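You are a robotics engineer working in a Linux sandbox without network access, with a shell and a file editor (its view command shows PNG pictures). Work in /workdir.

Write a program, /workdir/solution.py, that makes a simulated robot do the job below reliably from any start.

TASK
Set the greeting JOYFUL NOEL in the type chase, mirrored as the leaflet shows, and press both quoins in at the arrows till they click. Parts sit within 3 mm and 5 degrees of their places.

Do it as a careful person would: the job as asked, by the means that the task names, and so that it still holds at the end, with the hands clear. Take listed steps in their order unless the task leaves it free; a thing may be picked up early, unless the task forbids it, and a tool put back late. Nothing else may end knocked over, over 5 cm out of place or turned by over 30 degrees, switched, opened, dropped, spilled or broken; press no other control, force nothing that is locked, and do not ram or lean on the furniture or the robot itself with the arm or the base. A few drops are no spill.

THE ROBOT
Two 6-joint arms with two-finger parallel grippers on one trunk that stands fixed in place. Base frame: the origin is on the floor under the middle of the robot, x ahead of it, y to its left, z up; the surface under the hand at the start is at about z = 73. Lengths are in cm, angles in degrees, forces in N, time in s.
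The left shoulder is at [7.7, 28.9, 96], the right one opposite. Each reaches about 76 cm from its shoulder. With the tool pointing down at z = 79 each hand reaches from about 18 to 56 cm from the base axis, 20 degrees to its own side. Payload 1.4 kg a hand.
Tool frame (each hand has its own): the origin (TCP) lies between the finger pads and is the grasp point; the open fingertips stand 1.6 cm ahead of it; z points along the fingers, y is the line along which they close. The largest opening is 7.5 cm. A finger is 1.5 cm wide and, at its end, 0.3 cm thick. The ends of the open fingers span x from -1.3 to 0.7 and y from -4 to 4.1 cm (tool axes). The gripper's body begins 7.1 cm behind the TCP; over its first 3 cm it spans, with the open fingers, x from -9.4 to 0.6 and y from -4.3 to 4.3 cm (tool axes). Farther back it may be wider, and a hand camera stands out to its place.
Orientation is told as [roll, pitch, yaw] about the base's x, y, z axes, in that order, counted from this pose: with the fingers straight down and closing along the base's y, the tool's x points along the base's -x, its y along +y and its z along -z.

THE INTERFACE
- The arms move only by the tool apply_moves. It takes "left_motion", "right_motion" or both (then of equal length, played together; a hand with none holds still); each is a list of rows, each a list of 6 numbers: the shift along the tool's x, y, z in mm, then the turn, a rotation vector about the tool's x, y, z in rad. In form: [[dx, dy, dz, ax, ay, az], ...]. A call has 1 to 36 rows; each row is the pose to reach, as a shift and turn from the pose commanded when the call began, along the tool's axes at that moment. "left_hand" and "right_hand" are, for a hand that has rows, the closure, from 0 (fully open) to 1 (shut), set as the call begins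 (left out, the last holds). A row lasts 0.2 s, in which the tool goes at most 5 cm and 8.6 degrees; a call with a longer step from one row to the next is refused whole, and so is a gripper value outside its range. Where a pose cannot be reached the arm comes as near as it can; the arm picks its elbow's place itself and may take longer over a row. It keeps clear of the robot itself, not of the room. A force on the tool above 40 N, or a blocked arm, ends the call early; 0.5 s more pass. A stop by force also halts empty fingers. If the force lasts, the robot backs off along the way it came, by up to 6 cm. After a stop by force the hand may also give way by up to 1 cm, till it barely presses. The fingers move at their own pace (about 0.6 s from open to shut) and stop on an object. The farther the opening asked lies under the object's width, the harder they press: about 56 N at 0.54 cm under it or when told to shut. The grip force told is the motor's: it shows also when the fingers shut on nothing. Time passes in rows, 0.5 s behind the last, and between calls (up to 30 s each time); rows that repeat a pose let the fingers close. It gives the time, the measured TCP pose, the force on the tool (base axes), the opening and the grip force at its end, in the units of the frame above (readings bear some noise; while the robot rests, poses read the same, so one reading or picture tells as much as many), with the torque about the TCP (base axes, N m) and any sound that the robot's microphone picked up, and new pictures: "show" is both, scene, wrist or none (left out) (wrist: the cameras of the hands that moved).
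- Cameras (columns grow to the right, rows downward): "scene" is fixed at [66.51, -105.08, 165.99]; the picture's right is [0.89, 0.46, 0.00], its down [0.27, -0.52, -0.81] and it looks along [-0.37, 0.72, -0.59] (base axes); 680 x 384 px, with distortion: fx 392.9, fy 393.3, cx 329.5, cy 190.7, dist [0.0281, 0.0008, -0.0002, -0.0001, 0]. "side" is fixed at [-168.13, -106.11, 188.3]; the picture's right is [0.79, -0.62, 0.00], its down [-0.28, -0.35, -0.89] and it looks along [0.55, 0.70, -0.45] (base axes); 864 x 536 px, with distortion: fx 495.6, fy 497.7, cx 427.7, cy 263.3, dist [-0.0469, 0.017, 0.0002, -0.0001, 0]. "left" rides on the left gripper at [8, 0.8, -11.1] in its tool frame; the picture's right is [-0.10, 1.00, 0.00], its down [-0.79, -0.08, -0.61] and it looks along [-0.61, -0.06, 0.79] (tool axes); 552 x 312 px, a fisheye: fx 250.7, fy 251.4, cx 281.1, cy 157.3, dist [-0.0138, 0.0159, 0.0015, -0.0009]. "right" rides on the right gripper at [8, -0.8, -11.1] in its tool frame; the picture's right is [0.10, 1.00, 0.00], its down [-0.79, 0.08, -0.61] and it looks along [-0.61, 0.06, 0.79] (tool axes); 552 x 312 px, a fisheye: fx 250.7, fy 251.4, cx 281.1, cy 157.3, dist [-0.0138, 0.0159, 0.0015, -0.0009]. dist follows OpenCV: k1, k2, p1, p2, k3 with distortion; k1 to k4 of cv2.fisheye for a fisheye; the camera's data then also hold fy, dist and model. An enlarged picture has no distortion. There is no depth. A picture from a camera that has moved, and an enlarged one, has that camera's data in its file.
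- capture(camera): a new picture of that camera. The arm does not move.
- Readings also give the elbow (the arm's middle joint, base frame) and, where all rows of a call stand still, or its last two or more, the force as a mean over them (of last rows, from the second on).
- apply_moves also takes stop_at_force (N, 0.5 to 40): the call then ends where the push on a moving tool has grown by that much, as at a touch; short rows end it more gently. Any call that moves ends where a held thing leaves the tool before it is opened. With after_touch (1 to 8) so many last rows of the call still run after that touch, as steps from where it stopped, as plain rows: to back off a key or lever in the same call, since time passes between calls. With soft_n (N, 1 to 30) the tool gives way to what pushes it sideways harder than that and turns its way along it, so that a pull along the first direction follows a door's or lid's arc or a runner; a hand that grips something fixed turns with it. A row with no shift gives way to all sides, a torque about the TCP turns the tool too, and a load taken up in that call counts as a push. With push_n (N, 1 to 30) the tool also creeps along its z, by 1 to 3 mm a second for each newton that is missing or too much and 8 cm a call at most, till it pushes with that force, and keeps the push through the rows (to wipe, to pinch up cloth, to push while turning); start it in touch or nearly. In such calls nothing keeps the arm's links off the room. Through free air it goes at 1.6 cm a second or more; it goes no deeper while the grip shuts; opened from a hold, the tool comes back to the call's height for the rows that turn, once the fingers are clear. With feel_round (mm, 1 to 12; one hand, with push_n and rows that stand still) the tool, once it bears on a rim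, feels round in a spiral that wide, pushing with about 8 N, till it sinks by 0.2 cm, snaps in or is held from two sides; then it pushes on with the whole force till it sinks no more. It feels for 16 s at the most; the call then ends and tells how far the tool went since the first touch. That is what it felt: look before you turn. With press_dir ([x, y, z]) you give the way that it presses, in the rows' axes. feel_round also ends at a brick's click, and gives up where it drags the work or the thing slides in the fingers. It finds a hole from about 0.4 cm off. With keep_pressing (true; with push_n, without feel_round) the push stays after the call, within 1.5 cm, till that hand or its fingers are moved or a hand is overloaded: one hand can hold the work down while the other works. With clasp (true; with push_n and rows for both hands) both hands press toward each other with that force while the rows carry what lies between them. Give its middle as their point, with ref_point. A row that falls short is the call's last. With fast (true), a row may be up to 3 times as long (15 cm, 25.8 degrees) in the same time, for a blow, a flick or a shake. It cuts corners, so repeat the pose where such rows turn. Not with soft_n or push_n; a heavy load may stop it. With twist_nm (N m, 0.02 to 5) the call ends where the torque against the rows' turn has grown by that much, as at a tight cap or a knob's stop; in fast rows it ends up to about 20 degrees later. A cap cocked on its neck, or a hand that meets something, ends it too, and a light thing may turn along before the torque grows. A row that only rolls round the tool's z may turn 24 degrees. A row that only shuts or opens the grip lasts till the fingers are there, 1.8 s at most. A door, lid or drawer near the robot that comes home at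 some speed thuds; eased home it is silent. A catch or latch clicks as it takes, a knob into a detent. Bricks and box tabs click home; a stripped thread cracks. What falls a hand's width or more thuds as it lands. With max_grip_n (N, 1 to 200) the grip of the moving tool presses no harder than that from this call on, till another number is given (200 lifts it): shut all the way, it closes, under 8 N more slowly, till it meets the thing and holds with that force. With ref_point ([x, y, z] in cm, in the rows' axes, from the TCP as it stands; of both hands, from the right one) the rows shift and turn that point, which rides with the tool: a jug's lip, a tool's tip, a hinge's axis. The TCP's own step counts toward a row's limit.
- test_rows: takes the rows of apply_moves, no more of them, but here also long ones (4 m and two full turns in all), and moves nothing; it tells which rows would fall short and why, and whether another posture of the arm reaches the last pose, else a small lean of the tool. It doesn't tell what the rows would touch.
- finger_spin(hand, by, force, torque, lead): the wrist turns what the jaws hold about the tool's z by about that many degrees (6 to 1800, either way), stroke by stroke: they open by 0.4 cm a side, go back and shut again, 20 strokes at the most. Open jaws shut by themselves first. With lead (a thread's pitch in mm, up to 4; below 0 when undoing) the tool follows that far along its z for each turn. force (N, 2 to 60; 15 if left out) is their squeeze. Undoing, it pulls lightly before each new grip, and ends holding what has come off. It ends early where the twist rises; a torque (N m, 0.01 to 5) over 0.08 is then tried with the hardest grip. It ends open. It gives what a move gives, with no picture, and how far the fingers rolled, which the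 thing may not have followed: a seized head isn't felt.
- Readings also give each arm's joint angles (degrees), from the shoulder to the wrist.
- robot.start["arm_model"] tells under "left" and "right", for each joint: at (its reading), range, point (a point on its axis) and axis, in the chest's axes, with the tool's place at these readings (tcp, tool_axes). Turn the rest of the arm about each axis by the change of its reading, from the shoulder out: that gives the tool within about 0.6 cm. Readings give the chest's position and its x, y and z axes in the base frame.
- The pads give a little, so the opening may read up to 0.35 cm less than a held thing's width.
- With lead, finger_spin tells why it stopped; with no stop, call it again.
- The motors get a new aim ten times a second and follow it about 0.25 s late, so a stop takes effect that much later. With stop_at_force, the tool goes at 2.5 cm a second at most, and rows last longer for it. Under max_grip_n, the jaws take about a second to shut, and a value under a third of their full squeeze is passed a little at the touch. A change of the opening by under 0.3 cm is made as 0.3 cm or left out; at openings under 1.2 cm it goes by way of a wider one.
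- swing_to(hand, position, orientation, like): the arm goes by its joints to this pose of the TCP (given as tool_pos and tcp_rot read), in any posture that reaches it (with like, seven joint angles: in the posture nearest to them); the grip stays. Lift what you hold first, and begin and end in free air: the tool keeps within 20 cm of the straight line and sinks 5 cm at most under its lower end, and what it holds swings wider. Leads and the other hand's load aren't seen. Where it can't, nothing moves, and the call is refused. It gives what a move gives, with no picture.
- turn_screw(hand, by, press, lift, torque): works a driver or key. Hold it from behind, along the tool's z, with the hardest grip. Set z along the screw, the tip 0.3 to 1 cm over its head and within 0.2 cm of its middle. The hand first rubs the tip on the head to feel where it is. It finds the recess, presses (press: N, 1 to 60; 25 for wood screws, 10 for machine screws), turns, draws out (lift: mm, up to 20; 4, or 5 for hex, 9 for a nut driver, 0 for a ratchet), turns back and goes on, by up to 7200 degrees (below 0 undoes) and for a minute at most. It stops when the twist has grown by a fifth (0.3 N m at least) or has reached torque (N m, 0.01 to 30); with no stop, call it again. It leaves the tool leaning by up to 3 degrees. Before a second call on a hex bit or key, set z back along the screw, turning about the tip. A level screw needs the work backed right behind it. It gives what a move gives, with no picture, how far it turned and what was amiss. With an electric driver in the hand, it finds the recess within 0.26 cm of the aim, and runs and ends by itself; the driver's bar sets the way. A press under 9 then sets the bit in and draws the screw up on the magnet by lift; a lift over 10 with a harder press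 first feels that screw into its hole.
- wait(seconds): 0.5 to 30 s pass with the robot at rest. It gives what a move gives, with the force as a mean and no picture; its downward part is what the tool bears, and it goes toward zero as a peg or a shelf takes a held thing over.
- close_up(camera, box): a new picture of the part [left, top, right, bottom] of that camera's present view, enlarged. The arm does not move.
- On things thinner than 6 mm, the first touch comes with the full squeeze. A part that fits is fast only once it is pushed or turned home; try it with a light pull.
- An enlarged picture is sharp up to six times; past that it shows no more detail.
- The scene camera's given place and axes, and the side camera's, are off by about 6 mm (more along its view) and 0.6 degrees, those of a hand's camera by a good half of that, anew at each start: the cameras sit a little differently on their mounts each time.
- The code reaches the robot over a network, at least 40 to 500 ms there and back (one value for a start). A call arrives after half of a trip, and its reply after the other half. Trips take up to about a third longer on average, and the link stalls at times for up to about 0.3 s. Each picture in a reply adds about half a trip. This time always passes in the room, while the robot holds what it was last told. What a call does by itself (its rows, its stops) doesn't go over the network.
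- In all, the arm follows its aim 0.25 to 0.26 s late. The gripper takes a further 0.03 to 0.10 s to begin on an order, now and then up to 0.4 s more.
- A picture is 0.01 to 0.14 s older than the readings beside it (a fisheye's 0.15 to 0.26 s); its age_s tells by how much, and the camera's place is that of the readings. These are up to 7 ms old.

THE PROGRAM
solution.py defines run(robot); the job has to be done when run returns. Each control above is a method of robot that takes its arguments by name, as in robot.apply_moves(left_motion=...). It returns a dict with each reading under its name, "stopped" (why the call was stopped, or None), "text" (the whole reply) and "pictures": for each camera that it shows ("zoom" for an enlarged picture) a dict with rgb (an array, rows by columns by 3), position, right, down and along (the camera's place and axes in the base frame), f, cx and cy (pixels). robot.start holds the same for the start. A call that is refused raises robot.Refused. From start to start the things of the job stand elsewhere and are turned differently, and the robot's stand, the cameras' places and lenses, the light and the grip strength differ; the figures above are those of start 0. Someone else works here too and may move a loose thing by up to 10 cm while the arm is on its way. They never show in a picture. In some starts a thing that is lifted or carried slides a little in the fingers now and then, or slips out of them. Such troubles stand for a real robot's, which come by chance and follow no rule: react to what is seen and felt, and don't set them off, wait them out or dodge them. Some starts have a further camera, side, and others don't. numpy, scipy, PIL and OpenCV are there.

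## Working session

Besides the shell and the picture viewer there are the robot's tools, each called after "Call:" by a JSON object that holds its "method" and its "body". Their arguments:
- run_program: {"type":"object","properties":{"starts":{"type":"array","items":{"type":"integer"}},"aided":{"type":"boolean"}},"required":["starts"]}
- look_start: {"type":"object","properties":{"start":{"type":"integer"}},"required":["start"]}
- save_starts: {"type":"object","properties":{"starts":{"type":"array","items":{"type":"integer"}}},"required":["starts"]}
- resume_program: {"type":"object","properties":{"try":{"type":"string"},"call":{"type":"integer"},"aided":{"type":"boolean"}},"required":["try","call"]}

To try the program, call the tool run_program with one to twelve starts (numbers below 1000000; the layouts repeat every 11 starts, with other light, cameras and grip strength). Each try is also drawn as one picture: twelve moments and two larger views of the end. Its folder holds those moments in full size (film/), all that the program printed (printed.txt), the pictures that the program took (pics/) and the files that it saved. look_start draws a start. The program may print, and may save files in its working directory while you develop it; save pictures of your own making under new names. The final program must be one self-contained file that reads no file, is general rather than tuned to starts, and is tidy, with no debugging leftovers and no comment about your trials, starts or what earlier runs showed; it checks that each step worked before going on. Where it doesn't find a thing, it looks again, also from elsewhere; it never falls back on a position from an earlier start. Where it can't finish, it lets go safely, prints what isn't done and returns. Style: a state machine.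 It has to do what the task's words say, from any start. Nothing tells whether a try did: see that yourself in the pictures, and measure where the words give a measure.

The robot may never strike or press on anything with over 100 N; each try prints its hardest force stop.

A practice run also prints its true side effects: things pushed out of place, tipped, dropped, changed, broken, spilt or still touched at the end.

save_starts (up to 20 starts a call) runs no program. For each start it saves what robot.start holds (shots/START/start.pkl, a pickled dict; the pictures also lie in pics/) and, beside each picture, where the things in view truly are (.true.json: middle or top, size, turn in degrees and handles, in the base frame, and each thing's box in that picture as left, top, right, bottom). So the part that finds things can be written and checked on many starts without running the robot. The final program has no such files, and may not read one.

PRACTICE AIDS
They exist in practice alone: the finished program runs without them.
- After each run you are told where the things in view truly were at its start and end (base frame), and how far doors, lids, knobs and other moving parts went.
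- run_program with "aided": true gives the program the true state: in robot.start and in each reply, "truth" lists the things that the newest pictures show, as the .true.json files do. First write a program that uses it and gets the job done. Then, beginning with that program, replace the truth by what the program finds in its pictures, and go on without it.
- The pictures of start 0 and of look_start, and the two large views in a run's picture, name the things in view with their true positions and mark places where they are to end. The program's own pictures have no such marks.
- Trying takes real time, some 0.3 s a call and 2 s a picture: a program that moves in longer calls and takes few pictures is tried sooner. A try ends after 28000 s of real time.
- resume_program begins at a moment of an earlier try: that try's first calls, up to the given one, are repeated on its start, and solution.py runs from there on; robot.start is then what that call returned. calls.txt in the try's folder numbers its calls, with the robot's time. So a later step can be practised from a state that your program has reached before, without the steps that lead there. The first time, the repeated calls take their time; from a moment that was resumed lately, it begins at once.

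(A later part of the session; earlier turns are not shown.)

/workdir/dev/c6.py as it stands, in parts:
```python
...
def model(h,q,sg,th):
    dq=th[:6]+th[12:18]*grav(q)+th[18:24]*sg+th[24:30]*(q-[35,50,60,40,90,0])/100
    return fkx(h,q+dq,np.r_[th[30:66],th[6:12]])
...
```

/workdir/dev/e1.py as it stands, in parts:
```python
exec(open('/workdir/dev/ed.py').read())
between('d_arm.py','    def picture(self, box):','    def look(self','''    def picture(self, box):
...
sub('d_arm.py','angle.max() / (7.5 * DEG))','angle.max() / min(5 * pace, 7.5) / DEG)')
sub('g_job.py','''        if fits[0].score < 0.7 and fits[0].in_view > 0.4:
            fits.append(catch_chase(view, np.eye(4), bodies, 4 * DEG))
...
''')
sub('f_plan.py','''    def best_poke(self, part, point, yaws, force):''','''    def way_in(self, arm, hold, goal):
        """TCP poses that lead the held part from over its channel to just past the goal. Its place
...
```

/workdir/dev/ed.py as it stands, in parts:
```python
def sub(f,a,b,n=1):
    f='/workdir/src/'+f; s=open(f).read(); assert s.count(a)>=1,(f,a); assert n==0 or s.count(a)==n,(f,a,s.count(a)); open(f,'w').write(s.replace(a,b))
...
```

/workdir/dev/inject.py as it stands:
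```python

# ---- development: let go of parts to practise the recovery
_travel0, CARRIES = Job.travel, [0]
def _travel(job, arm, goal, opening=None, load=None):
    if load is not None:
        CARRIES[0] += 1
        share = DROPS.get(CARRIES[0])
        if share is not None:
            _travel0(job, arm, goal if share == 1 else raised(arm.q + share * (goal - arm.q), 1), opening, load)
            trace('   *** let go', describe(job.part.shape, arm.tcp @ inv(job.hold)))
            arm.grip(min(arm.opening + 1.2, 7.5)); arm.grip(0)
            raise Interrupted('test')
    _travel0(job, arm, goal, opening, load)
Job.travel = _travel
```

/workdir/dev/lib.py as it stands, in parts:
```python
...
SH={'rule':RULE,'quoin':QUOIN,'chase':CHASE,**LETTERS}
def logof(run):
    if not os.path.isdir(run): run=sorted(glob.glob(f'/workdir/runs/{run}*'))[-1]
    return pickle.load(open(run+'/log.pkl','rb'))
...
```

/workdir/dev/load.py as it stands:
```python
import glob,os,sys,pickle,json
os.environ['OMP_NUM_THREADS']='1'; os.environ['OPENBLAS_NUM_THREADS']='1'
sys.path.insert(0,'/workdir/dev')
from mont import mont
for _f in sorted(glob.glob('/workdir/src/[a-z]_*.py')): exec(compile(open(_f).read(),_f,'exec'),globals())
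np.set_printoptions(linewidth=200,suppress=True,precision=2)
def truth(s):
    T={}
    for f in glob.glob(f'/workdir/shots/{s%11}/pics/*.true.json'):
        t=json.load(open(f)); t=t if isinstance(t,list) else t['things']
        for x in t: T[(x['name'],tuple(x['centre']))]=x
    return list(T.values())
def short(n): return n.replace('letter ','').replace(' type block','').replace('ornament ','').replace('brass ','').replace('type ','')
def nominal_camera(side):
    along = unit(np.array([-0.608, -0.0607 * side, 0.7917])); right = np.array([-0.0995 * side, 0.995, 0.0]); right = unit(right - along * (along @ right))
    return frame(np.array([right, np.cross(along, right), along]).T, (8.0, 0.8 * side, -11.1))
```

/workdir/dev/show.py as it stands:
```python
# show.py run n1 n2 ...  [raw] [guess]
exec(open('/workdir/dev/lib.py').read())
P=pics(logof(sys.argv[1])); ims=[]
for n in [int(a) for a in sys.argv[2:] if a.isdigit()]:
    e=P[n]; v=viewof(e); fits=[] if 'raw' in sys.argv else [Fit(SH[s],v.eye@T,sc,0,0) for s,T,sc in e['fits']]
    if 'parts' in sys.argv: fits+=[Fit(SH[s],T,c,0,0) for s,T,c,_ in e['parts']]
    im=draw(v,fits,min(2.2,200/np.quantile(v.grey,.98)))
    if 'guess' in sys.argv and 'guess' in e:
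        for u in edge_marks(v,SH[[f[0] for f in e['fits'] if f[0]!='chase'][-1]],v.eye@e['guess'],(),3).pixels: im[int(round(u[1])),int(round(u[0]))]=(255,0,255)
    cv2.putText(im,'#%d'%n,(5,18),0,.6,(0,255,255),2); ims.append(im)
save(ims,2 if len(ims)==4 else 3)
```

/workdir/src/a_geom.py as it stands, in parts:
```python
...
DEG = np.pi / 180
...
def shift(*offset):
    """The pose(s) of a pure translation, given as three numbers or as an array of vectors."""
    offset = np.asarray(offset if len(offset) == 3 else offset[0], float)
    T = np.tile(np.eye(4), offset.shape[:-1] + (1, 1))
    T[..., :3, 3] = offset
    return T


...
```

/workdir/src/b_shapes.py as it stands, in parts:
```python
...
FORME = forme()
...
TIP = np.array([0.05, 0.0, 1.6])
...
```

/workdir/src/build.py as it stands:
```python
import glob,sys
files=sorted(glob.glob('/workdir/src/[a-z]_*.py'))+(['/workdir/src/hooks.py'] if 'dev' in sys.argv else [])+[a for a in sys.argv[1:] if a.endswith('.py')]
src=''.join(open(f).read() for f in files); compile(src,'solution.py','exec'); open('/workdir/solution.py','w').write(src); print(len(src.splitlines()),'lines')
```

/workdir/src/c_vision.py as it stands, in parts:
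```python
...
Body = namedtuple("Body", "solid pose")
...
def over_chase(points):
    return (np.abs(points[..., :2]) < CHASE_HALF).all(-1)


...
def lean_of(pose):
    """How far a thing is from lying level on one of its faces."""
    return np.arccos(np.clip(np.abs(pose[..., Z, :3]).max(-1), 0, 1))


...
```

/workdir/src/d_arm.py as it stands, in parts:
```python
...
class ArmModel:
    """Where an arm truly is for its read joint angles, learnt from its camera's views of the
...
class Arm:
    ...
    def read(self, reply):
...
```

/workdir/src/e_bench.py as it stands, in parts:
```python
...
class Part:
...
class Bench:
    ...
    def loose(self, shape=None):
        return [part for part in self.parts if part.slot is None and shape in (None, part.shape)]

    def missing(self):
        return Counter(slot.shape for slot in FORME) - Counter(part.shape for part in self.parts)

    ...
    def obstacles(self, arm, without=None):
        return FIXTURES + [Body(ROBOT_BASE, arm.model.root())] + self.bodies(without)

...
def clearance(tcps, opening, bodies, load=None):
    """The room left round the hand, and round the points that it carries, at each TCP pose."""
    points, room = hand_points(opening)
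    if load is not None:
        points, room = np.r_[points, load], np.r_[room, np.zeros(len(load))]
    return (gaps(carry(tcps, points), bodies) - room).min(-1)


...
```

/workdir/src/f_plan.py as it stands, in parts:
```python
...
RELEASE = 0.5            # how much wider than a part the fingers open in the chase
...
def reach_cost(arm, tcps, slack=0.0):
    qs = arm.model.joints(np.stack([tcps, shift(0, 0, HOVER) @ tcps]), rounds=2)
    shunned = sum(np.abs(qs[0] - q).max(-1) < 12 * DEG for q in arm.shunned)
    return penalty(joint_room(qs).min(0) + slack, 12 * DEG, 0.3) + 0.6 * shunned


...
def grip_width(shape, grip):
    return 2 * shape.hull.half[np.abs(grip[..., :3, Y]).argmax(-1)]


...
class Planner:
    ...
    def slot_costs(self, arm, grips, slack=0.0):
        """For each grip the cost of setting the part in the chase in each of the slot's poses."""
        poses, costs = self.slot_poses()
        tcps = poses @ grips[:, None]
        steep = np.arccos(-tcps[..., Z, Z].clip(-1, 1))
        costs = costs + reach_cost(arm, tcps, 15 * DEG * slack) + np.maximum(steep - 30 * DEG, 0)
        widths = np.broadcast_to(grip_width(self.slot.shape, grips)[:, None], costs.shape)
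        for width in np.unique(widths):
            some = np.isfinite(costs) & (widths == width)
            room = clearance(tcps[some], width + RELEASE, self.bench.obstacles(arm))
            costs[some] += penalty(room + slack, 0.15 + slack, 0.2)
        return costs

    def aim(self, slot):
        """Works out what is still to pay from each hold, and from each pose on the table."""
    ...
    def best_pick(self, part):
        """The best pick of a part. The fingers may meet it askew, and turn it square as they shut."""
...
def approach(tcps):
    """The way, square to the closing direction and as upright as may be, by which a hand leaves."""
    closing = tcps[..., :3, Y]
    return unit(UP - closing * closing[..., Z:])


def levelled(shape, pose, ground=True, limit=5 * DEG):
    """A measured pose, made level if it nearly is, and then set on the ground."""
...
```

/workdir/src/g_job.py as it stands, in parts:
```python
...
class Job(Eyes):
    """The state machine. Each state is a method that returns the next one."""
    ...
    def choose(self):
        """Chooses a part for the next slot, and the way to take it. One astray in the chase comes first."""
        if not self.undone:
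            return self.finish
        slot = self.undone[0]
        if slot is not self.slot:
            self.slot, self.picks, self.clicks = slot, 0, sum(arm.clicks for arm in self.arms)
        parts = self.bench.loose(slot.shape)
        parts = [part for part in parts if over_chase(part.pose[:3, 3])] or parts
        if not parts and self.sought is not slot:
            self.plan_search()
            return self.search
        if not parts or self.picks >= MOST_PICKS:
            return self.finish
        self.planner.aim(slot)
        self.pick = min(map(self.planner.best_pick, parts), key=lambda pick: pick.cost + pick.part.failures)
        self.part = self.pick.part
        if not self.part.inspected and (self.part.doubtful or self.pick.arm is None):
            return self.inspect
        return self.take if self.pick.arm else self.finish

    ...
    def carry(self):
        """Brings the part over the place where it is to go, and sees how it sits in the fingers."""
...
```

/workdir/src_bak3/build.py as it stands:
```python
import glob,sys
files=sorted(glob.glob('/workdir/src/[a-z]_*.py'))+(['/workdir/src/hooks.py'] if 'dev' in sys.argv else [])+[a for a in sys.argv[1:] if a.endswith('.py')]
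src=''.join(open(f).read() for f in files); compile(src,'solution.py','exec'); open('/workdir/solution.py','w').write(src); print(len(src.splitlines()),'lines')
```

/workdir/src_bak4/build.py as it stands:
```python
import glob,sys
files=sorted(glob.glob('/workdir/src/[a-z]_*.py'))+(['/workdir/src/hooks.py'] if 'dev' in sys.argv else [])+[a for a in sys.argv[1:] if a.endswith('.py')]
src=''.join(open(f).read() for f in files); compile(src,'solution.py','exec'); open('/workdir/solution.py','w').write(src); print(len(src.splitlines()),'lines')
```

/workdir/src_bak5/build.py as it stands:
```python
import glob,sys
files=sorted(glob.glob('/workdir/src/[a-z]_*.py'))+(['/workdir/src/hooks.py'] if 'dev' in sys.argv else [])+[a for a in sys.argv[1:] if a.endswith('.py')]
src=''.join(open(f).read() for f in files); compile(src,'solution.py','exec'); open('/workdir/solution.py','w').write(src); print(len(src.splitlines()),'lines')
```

```bash
cd /workdir; cat dev/lib.py; cat dev/p2.py | head -40; python dev/show.py 031_start1101 7 8 9 10 2>&1 | tail -3
```

```text
exec(open('/workdir/dev/load.py').read())
import time

def cam(p): return frame(Rotation.from_matrix(np.array([p['right'],p['down'],p['along']]).T).as_matrix(),p['position'])
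def draw(v,fits,k=1.8):
    im=np.clip(v.colour*k,0,255).astype(np.uint8)
    for f in fits:
        for u in edge_marks(v,f.shape,f.pose,(),3).pixels: im[int(round(u[1])),int(round(u[0]))]=(0,255,0)
        u=v.pixels(f.pose[:3,3]); cv2.putText(im,'%s %.2f'%(f.shape.name,f.score),(int(u[0]),int(u[1])),0,.5,(255,255,0),1)
    return im
YC={0:-7,1:-2,2:-2,3:3,4:-2,5:-7,6:3,7:8,8:8,9:-2,10:-7}
def views(run):
    D=pickle.load(open(run+'/log.pkl','rb')); M={}
    for n,a in D['arms'].items():
        m=ArmModel(a['base']); m.errors=a['errors']; M[n]=(m,a['mount'])
    return [View(e['pic'],M[e['arm']][0].pose(e['q'])@M[e['arm']][1],moved(inv(M[e['arm']][1]),hand_bodies(e['opening']))) for e in D['log'] if e['kind']=='pic' and e['pic']['f']<500],M,D
def rundir(s): return f'runs/012_start{s}' if s!=2 else 'runs/011_start2'
def truths(s,yc=None): return [(short(t['name']).upper(),np.array(t['centre'])-[54.7,YC[s%11] if yc is None else yc,73.9],t['yaw'],t['tilt']) for t in truth(s) if 'chase' not in t['name']]
def judge(shape,pose,T):
    c=carry(pose,shape.hull.middle); t=min(T,key=lambda t:np.linalg.norm(t[1]-c)); e=c-t[1]
    tilt=np.degrees(np.arccos(np.clip(pose[2,2],-1,1))); yaw=np.degrees(np.arctan2(pose[1,0],pose[0,0]))
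    if shape is RULE: yaw-=90
    per=180 if shape.two_way else 360; dy=(yaw-t[2]+per/2)%per-per/2 if t[3]<45 else 0
    return t,e,dy,tilt-t[3],shape.name.upper()==t[0] and np.linalg.norm(e)<1.5 and abs(dy)<12 and abs(tilt-t[3])<15
SH={'rule':RULE,'quoin':QUOIN,'chase':CHASE,**LETTERS}
def logof(run):
    if not os.path.isdir(run): run=sorted(glob.glob(f'/workdir/runs/{run}*'))[-1]
    return pickle.load(open(run+'/log.pkl','rb'))
def viewof(e):
    return View(dict(e['pic'],rgb=cv2.imdecode(e['png'],1)),e['eye'],moved(inv(e['mount']),hand_bodies(e['opening'])))
def pics(D): return {e['n']:e for e in D['log'] if e['kind']=='pic'}
def save(ims,cols=3,name='/workdir/dev/m.png'):
    h=max(i.shape[0] for i in ims); w=max(i.shape[1] for i in ims); cols=min(cols,len(ims)); rows=-(-len(ims)//cols); M=np.zeros((rows*h,cols*w,3),np.uint8)
    for k,i in enumerate(ims): M[k//cols*h:k//cols*h+i.shape[0],k%cols*w:k%cols*w+i.shape[1]]=i
    if os.path.exists(name): os.remove(name)
    cv2.imwrite(name,M[...,::-1])
def scatter(sets,title,xl,yl,size=(330,230)):
    im=np.full((size[1],size[0],3),255,np.uint8); f=lambda x,y:(int((x-xl[0])/(xl[1]-xl[0])*size[0]),int((yl[1]-np.clip(y,*yl))/(yl[1]-yl[0])*(size[1]-1)))
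    for y in np.linspace(*yl,5): cv2.line(im,f(xl[0],y),f(xl[1],y),(200,200,200))
    cv2.line(im,f(0,yl[0]),f(0,yl[1]),(200,200,200)); cv2.rectangle(im,(0,0),size,(0,0,0))
    for xs,ys,col in sets:
        for x,y in zip(xs,ys): cv2.circle(im,f(x,y),3,col,-1)
    cv2.putText(im,title+' x%s y%s'%(xl,yl),(3,12),0,.38,(0,0,0)); return im
# random layouts: is there a pick chain for every part?
exec(open('/workdir/dev/lib.py').read())
def att(T):
    return '(%.0f,%.0f y%.0f p%.0f r%.0f)'%(*T[:2,3],np.degrees(np.arctan2(-T[0,1],T[1,1])),np.degrees(np.arctan2(-T[2,0],-T[2,2])),np.degrees(np.arcsin(T[2,1])))
def desc(p): return '%s(%.1f,%.1f|%.0f t%.0f)'%(p.shape.name,*p.pose[:2,3],np.degrees(np.arctan2(-p.pose[0,1],p.pose[1,1])),np.degrees(np.arccos(p.pose[2,2].clip(-1,1))))
def place(shape,x,y,yaw):
    base=turn(Z,yaw)@(ON_SIDES[0] if shape is QUOIN else np.eye(4))
    dx,dy=-14.7-x,abs(y)-32; out=max(dx,dy); way=np.array([-1.,0,0]) if dx>dy else np.array([0,np.sign(y),0.])
    if shape.name in LETTERS and out>2.5: base=turn(Z,yaw)@ON_SIDES[0]
    elif shape is not RULE and out>0: base=from_step(np.r_[0,0,0,np.cross(UP,way)*22*DEG])@base
    T=shift(x,y,0)@base; P=carry(T,shape_points(shape)); return shift(0,0,(ground_height(P)-P[:,Z]).max())@T
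def layout(rng):
    parts=[]
    for shape in [RULE,QUOIN,QUOIN]+[s.shape for s in FORME if s.shape.name in LETTERS]:
        for _ in range(5000):
            x,y=(rng.uniform(-5,11.5),rng.uniform(11,32)) if shape is RULE else (rng.uniform(3,13.6),rng.uniform(-33,-7)) if shape is QUOIN else (rng.uniform(-18.5,13.6),rng.uniform(-35,35))
            T=place(shape,x,y,rng.uniform(0,6.283)); P=carry(T,shape_points(shape))
            if gaps(P,[Body(CHASE_BLOCK.hull,np.eye(4))]).min()<(2.4 if shape is RULE else 1.8) or P[:,X].max()>(15.5 if P[np.argmax(P[:,X]),Y]**2<22**2 else 18.5): continue
            if parts and gaps(P,[Body(p.shape.hull,p.pose) for p in parts]).min()<2.0: continue
            parts.append(Part(shape,T,1)); break
    return parts
def one(seed):
    s=seed%11; D=pickle.load(open(rundir(s)+'/log.pkl','rb'))
    class R: start=pickle.load(open(f'/workdir/shots/{s}/start.pkl','rb'))
    j=Job(R)
    for a in j.arms: d=D['arms'][a.name]; a.model=ArmModel(d['base']); a.model.errors=d['errors']; a.mount=d['mount']
    j.bench.parts=layout(np.random.default_rng(seed)); P=j.planner; out=[]; n=0
    for slot in FORME:
        P.aim(slot)
        for k in range(6):
            pk=min([P.best_pick(p) for p in j.bench.loose(slot.shape)],key=lambda p:p.cost); part=pk.part
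            if pk.arm is None:
                near=min((gaps(carry(part.pose,shape_points(part.shape)),[Body(o.shape.hull,o.pose)]).min(),desc(o)) for o in j.bench.parts if o is not part)
                keep=j.bench.parts; j.bench.parts=[part]; alone=P.best_pick(part).cost; j.bench.parts=keep
                out.append('NOPICK %s k%d near %.1f %s alone %.1f'%(desc(part),k,*near,alone)); break
            j.bench.remove(part); d=P.best_drop(pk.arm,pk.hold); n+=1; j.bench.parts.append(part)
            if d.pose is None: out.append('NODROP '+desc(part)); break
            if d.into_slot: break
            part.pose=levelled(part.shape,d.pose,True,15*DEG)
        else: out.append('LOOP '+desc(part))
```

View /workdir/dev/m.png

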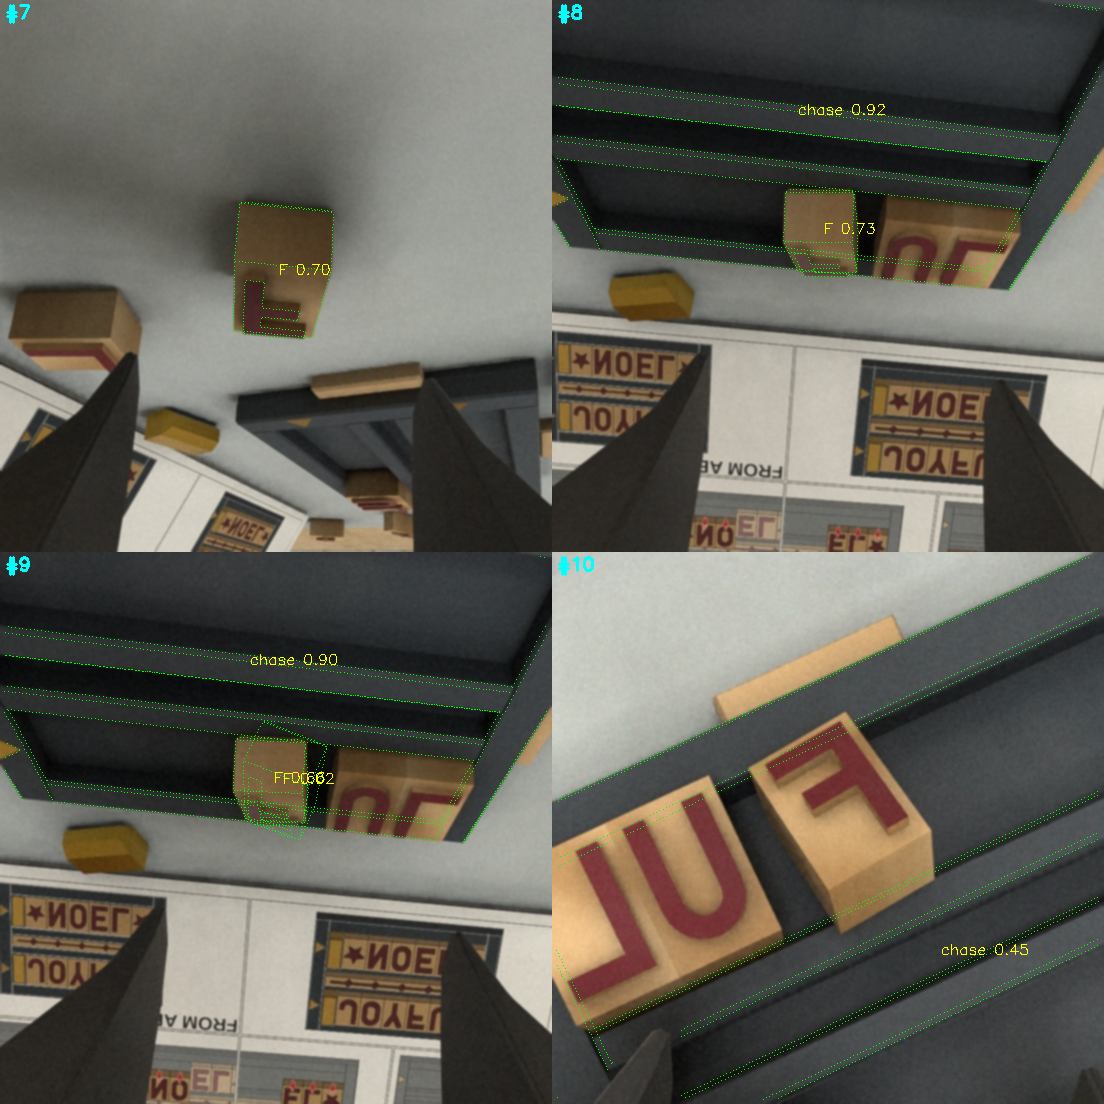

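```bash
cd /workdir; cat dev/load.py; python src/build.py; cat > dev/w1.py <<'E'
exec(open('/workdir/dev/lib.py').read())
def att(T):
    return '(%.1f,%.1f,%.1f y%.0f p%.0f r%.0f)'%(*carry(T,TIP),np.degrees(np.arctan2(-T[0,1],T[1,1])),np.degrees(np.arctan2(-T[2,0],-T[2,2])),np.degrees(np.arcsin(T[2,1])))
D=logof('031_start1101')
class R: start=pickle.load(open(f'/workdir/shots/1/start.pkl','rb'))
j=Job(R)
for a in j.arms: d=D['arms'][a.name]; a.model=ArmModel(d['base']); a.model.errors=d['errors']; a.mount=d['mount']
for name,pose,c in D['parts']:
    p=Part(SH[name],pose,c); j.bench.parts.append(p)
    if name in 'LU' and abs(pose[0,3]-3.66)<.1: p.slot=FORME[0]
    print(name,pose[:3,3].round(2),round(lean_of(pose)/DEG),round(c,2))
P=j.planner; P.aim(FORME[2]); part=j.bench.loose(SH['F'])[0]
pk=P.best_pick(part); print(pk.cost)
if pk.arm: print(att(part.pose@pk.grip),pk.opening)
grips=P.grips; pose=levelled(part.shape,part.pose)
for arm,values in zip(P.arms,P.hold_values):
    some=np.isfinite(values+grips.costs)&((pose@grips.poses)[...,Z,Z]<-0.1)
    holds=grips.poses[some]; tcps=pose@holds; rc=reach_cost(arm,tcps); ok=np.isfinite(rc); print(arm.name,some.sum(),ok.sum())
    w=grip_width(part.shape,holds)
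    for width in np.unique(w):
      for extra in (.6,1.2):
        m=ok&(w==width)
        if not m.any(): continue
        way=shift(approach(tcps[m])*np.array([0,1.5])[:,None,None])@tcps[m]
        ar=clearance(way,width+extra,j.bench.obstacles(arm,part)).min(0); st=clearance(way,width+extra,[Body(part.shape.hull,pose)]).min(0)
        k=np.argmax(np.minimum(ar,st-.2)); print('  ',width,extra,m.sum(),ar[k].round(2),st[k].round(2),att(tcps[m][k]))
E
python dev/w1.py
```

```text
import glob,os,sys,pickle,json
os.environ['OMP_NUM_THREADS']='1'; os.environ['OPENBLAS_NUM_THREADS']='1'
sys.path.insert(0,'/workdir/dev')
from mont import mont
for _f in sorted(glob.glob('/workdir/src/[a-z]_*.py')): exec(compile(open(_f).read(),_f,'exec'),globals())
np.set_printoptions(linewidth=200,suppress=True,precision=2)
def truth(s):
    T={}
    for f in glob.glob(f'/workdir/shots/{s%11}/pics/*.true.json'):
        t=json.load(open(f)); t=t if isinstance(t,list) else t['things']
        for x in t: T[(x['name'],tuple(x['centre']))]=x
    return list(T.values())
def short(n): return n.replace('letter ','').replace(' type block','').replace('ornament ','').replace('brass ','').replace('type ','')
def nominal_camera(side):
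    along = unit(np.array([-0.608, -0.0607 * side, 0.7917])); right = np.array([-0.0995 * side, 0.995, 0.0]); right = unit(right - along * (along @ right))
    return frame(np.array([right, np.cross(along, right), along]).T, (8.0, 0.8 * side, -11.1))
2014 lines
N [-12.71  -0.55   1.16] 2 0.71
O [-9.61 -8.48  1.02] 1 0.76
star [-16.26 -26.49   0.51] 24 0.7
O [  7.56 -33.54   0.71] 14 0.58
quoin [ 11.86 -25.57   0.74] 5 0.56
quoin [12.   -7.74  0.66] 1 0.6
J [-15.74   5.76   0.98] 23 0.7
E [-11.3   33.12   0.81] 18 0.64
rule [ 3.18 28.98  0.99] 1 0.56
star [14.93 26.13  1.19] 1 0.6
Y [-7.89 23.14  1.19] 0 0.71
L [3.66 7.39 1.55] 0 0.97
U [3.66 4.79 1.55] 0 0.91
L [  8.67 -19.68   1.05] 0 0.63
F [3.33 1.26 2.12] 19 1.12
inf
left 0 0
right 0 0
```

```bash
cd /workdir; cat dev/ed.py; cat src/build.py; grep -n "def over_chase" -A6 src/c_vision.py; python - <<'E'
exec(open('/workdir/dev/ed.py').read())
sub('e_bench','''    def missing(self):''','''    def astray(self, shape):
        """A loose part of that shape that lies in or on the chase, if there is one."""
        return next((part for part in self.loose(shape) if over_chase(part.pose[:3, 3])), None)

    def missing(self):''')
sub('g_job','''        parts = self.bench.loose(slot.shape)
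        parts = [part for part in parts if over_chase(part.pose[:3, 3])] or parts
''','''        astray = self.bench.astray(slot.shape)
        parts = [astray] if astray else self.bench.loose(slot.shape)
''')
sub('f_plan','''        for width in np.unique(widths):
            some = np.isfinite(costs) & (widths == width)
            room = clearance(tcps[some], width + RELEASE, self.bench.obstacles(arm))
''','''        bodies = self.bench.obstacles(arm, self.bench.astray(self.slot.shape))
        for width in np.unique(widths):
            some = np.isfinite(costs) & (widths == width)
            room = clearance(tcps[some], width + RELEASE, bodies)
''')
E
python dev/w1.py | tail -12
```

```text
def sub(f,a,b,n=1):
    f='/workdir/src/'+f; s=open(f).read(); assert s.count(a)>=1,(f,a); assert n==0 or s.count(a)==n,(f,a,s.count(a)); open(f,'w').write(s.replace(a,b))
def between(f,a,b,new):
    f='/workdir/src/'+f; s=open(f).read(); assert s.count(a)==1,(f,a,s.count(a)); i=s.index(a); j=s.index(b,i+1) if b else len(s); open(f,'w').write(s[:i]+new+s[j:])
import glob,sys
files=sorted(glob.glob('/workdir/src/[a-z]_*.py'))+(['/workdir/src/hooks.py'] if 'dev' in sys.argv else [])+[a for a in sys.argv[1:] if a.endswith('.py')]
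src=''.join(open(f).read() for f in files); compile(src,'solution.py','exec'); open('/workdir/solution.py','w').write(src); print(len(src.splitlines()),'lines')
255:def over_chase(points):
256-    return (np.abs(points[..., :2]) < CHASE_HALF).all(-1)
257-
258-
259-def ground_height(points):
260-    over_slab = (np.abs(points[..., :2] - SLAB.middle[:2]) < SLAB.half[:2]).all(-1)
261-    return np.where(over_chase(points), CHASE_FLOOR, np.where(over_slab, 0.0, TABLE_TOP))
J [-15.74   5.76   0.98] 23 0.7
E [-11.3   33.12   0.81] 18 0.64
rule [ 3.18 28.98  0.99] 1 0.56
star [14.93 26.13  1.19] 1 0.6
Y [-7.89 23.14  1.19] 0 0.71
L [3.66 7.39 1.55] 0 0.97
U [3.66 4.79 1.55] 0 0.91
L [  8.67 -19.68   1.05] 0 0.63
F [3.33 1.26 2.12] 19 1.12
inf
left 0 0
right 0 0Traceback (most recent call last):
  File "<stdin>", line 2, in <module>
  File "<string>", line 2, in sub
FileNotFoundError: [Errno 2] No such file or directory: '/workdir/src/e_bench'
```

```bash
cd /workdir; python - <<'E'
exec(open('/workdir/dev/ed.py').read())
sub('e_bench.py','''    def missing(self):''','''    def astray(self, shape):
        """A loose part of that shape that lies in or on the chase, if there is one."""
        return next((part for part in self.loose(shape) if over_chase(part.pose[:3, 3])), None)

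    def missing(self):''')
sub('g_job.py','''        parts = self.bench.loose(slot.shape)
        parts = [part for part in parts if over_chase(part.pose[:3, 3])] or parts
''','''        astray = self.bench.astray(slot.shape)
        parts = [astray] if astray else self.bench.loose(slot.shape)
''')
sub('f_plan.py','''        for width in np.unique(widths):
            some = np.isfinite(costs) & (widths == width)
            room = clearance(tcps[some], width + RELEASE, self.bench.obstacles(arm))
''','''        bodies = self.bench.obstacles(arm, self.bench.astray(self.slot.shape))
        for width in np.unique(widths):
            some = np.isfinite(costs) & (widths == width)
            room = clearance(tcps[some], width + RELEASE, bodies)
''')
E
python dev/w1.py | tail -12; python src/build.py dev /tmp/r.py dev/shim.py dev/inject.py; cat /tmp/r.py
```

```text
left 1921 282
   2.3 0.6 195 -0.87 0.09 (3.8,1.8,2.1 y-84 p41 r71)
   2.3 1.2 195 -0.87 0.39 (3.8,1.8,2.1 y-84 p41 r71)
   2.6 0.6 27 0.29 0.16 (2.8,1.2,2.5 y5 p36 r-0)
   2.6 1.2 27 -0.0 0.44 (2.8,1.2,2.4 y5 p41 r-0)
   3.8 0.6 60 -1.39 0.17 (3.5,1.7,2.6 y-85 p65 r-19)
   3.8 1.2 60 -1.39 0.47 (3.5,1.7,2.6 y-85 p65 r-19)
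right 1921 287
   2.3 0.6 251 -0.8 0.13 (3.4,0.9,2.3 y96 p44 r-71)
   2.3 1.2 251 -0.8 0.43 (3.4,0.9,2.3 y96 p44 r-71)
   2.6 0.6 36 0.29 0.16 (2.8,1.2,2.5 y5 p36 r-0)
   2.6 1.2 36 -0.0 0.44 (2.8,1.2,2.4 y5 p41 r-0)
2162 lines
RESUME = ('028_start1101', 31, 1, 'choose', 7); DROPS = {1: .5, 3: 1, 5: 1, 7: .75, 9: 1, 11: .5, 13: 1, 15: 1}
```

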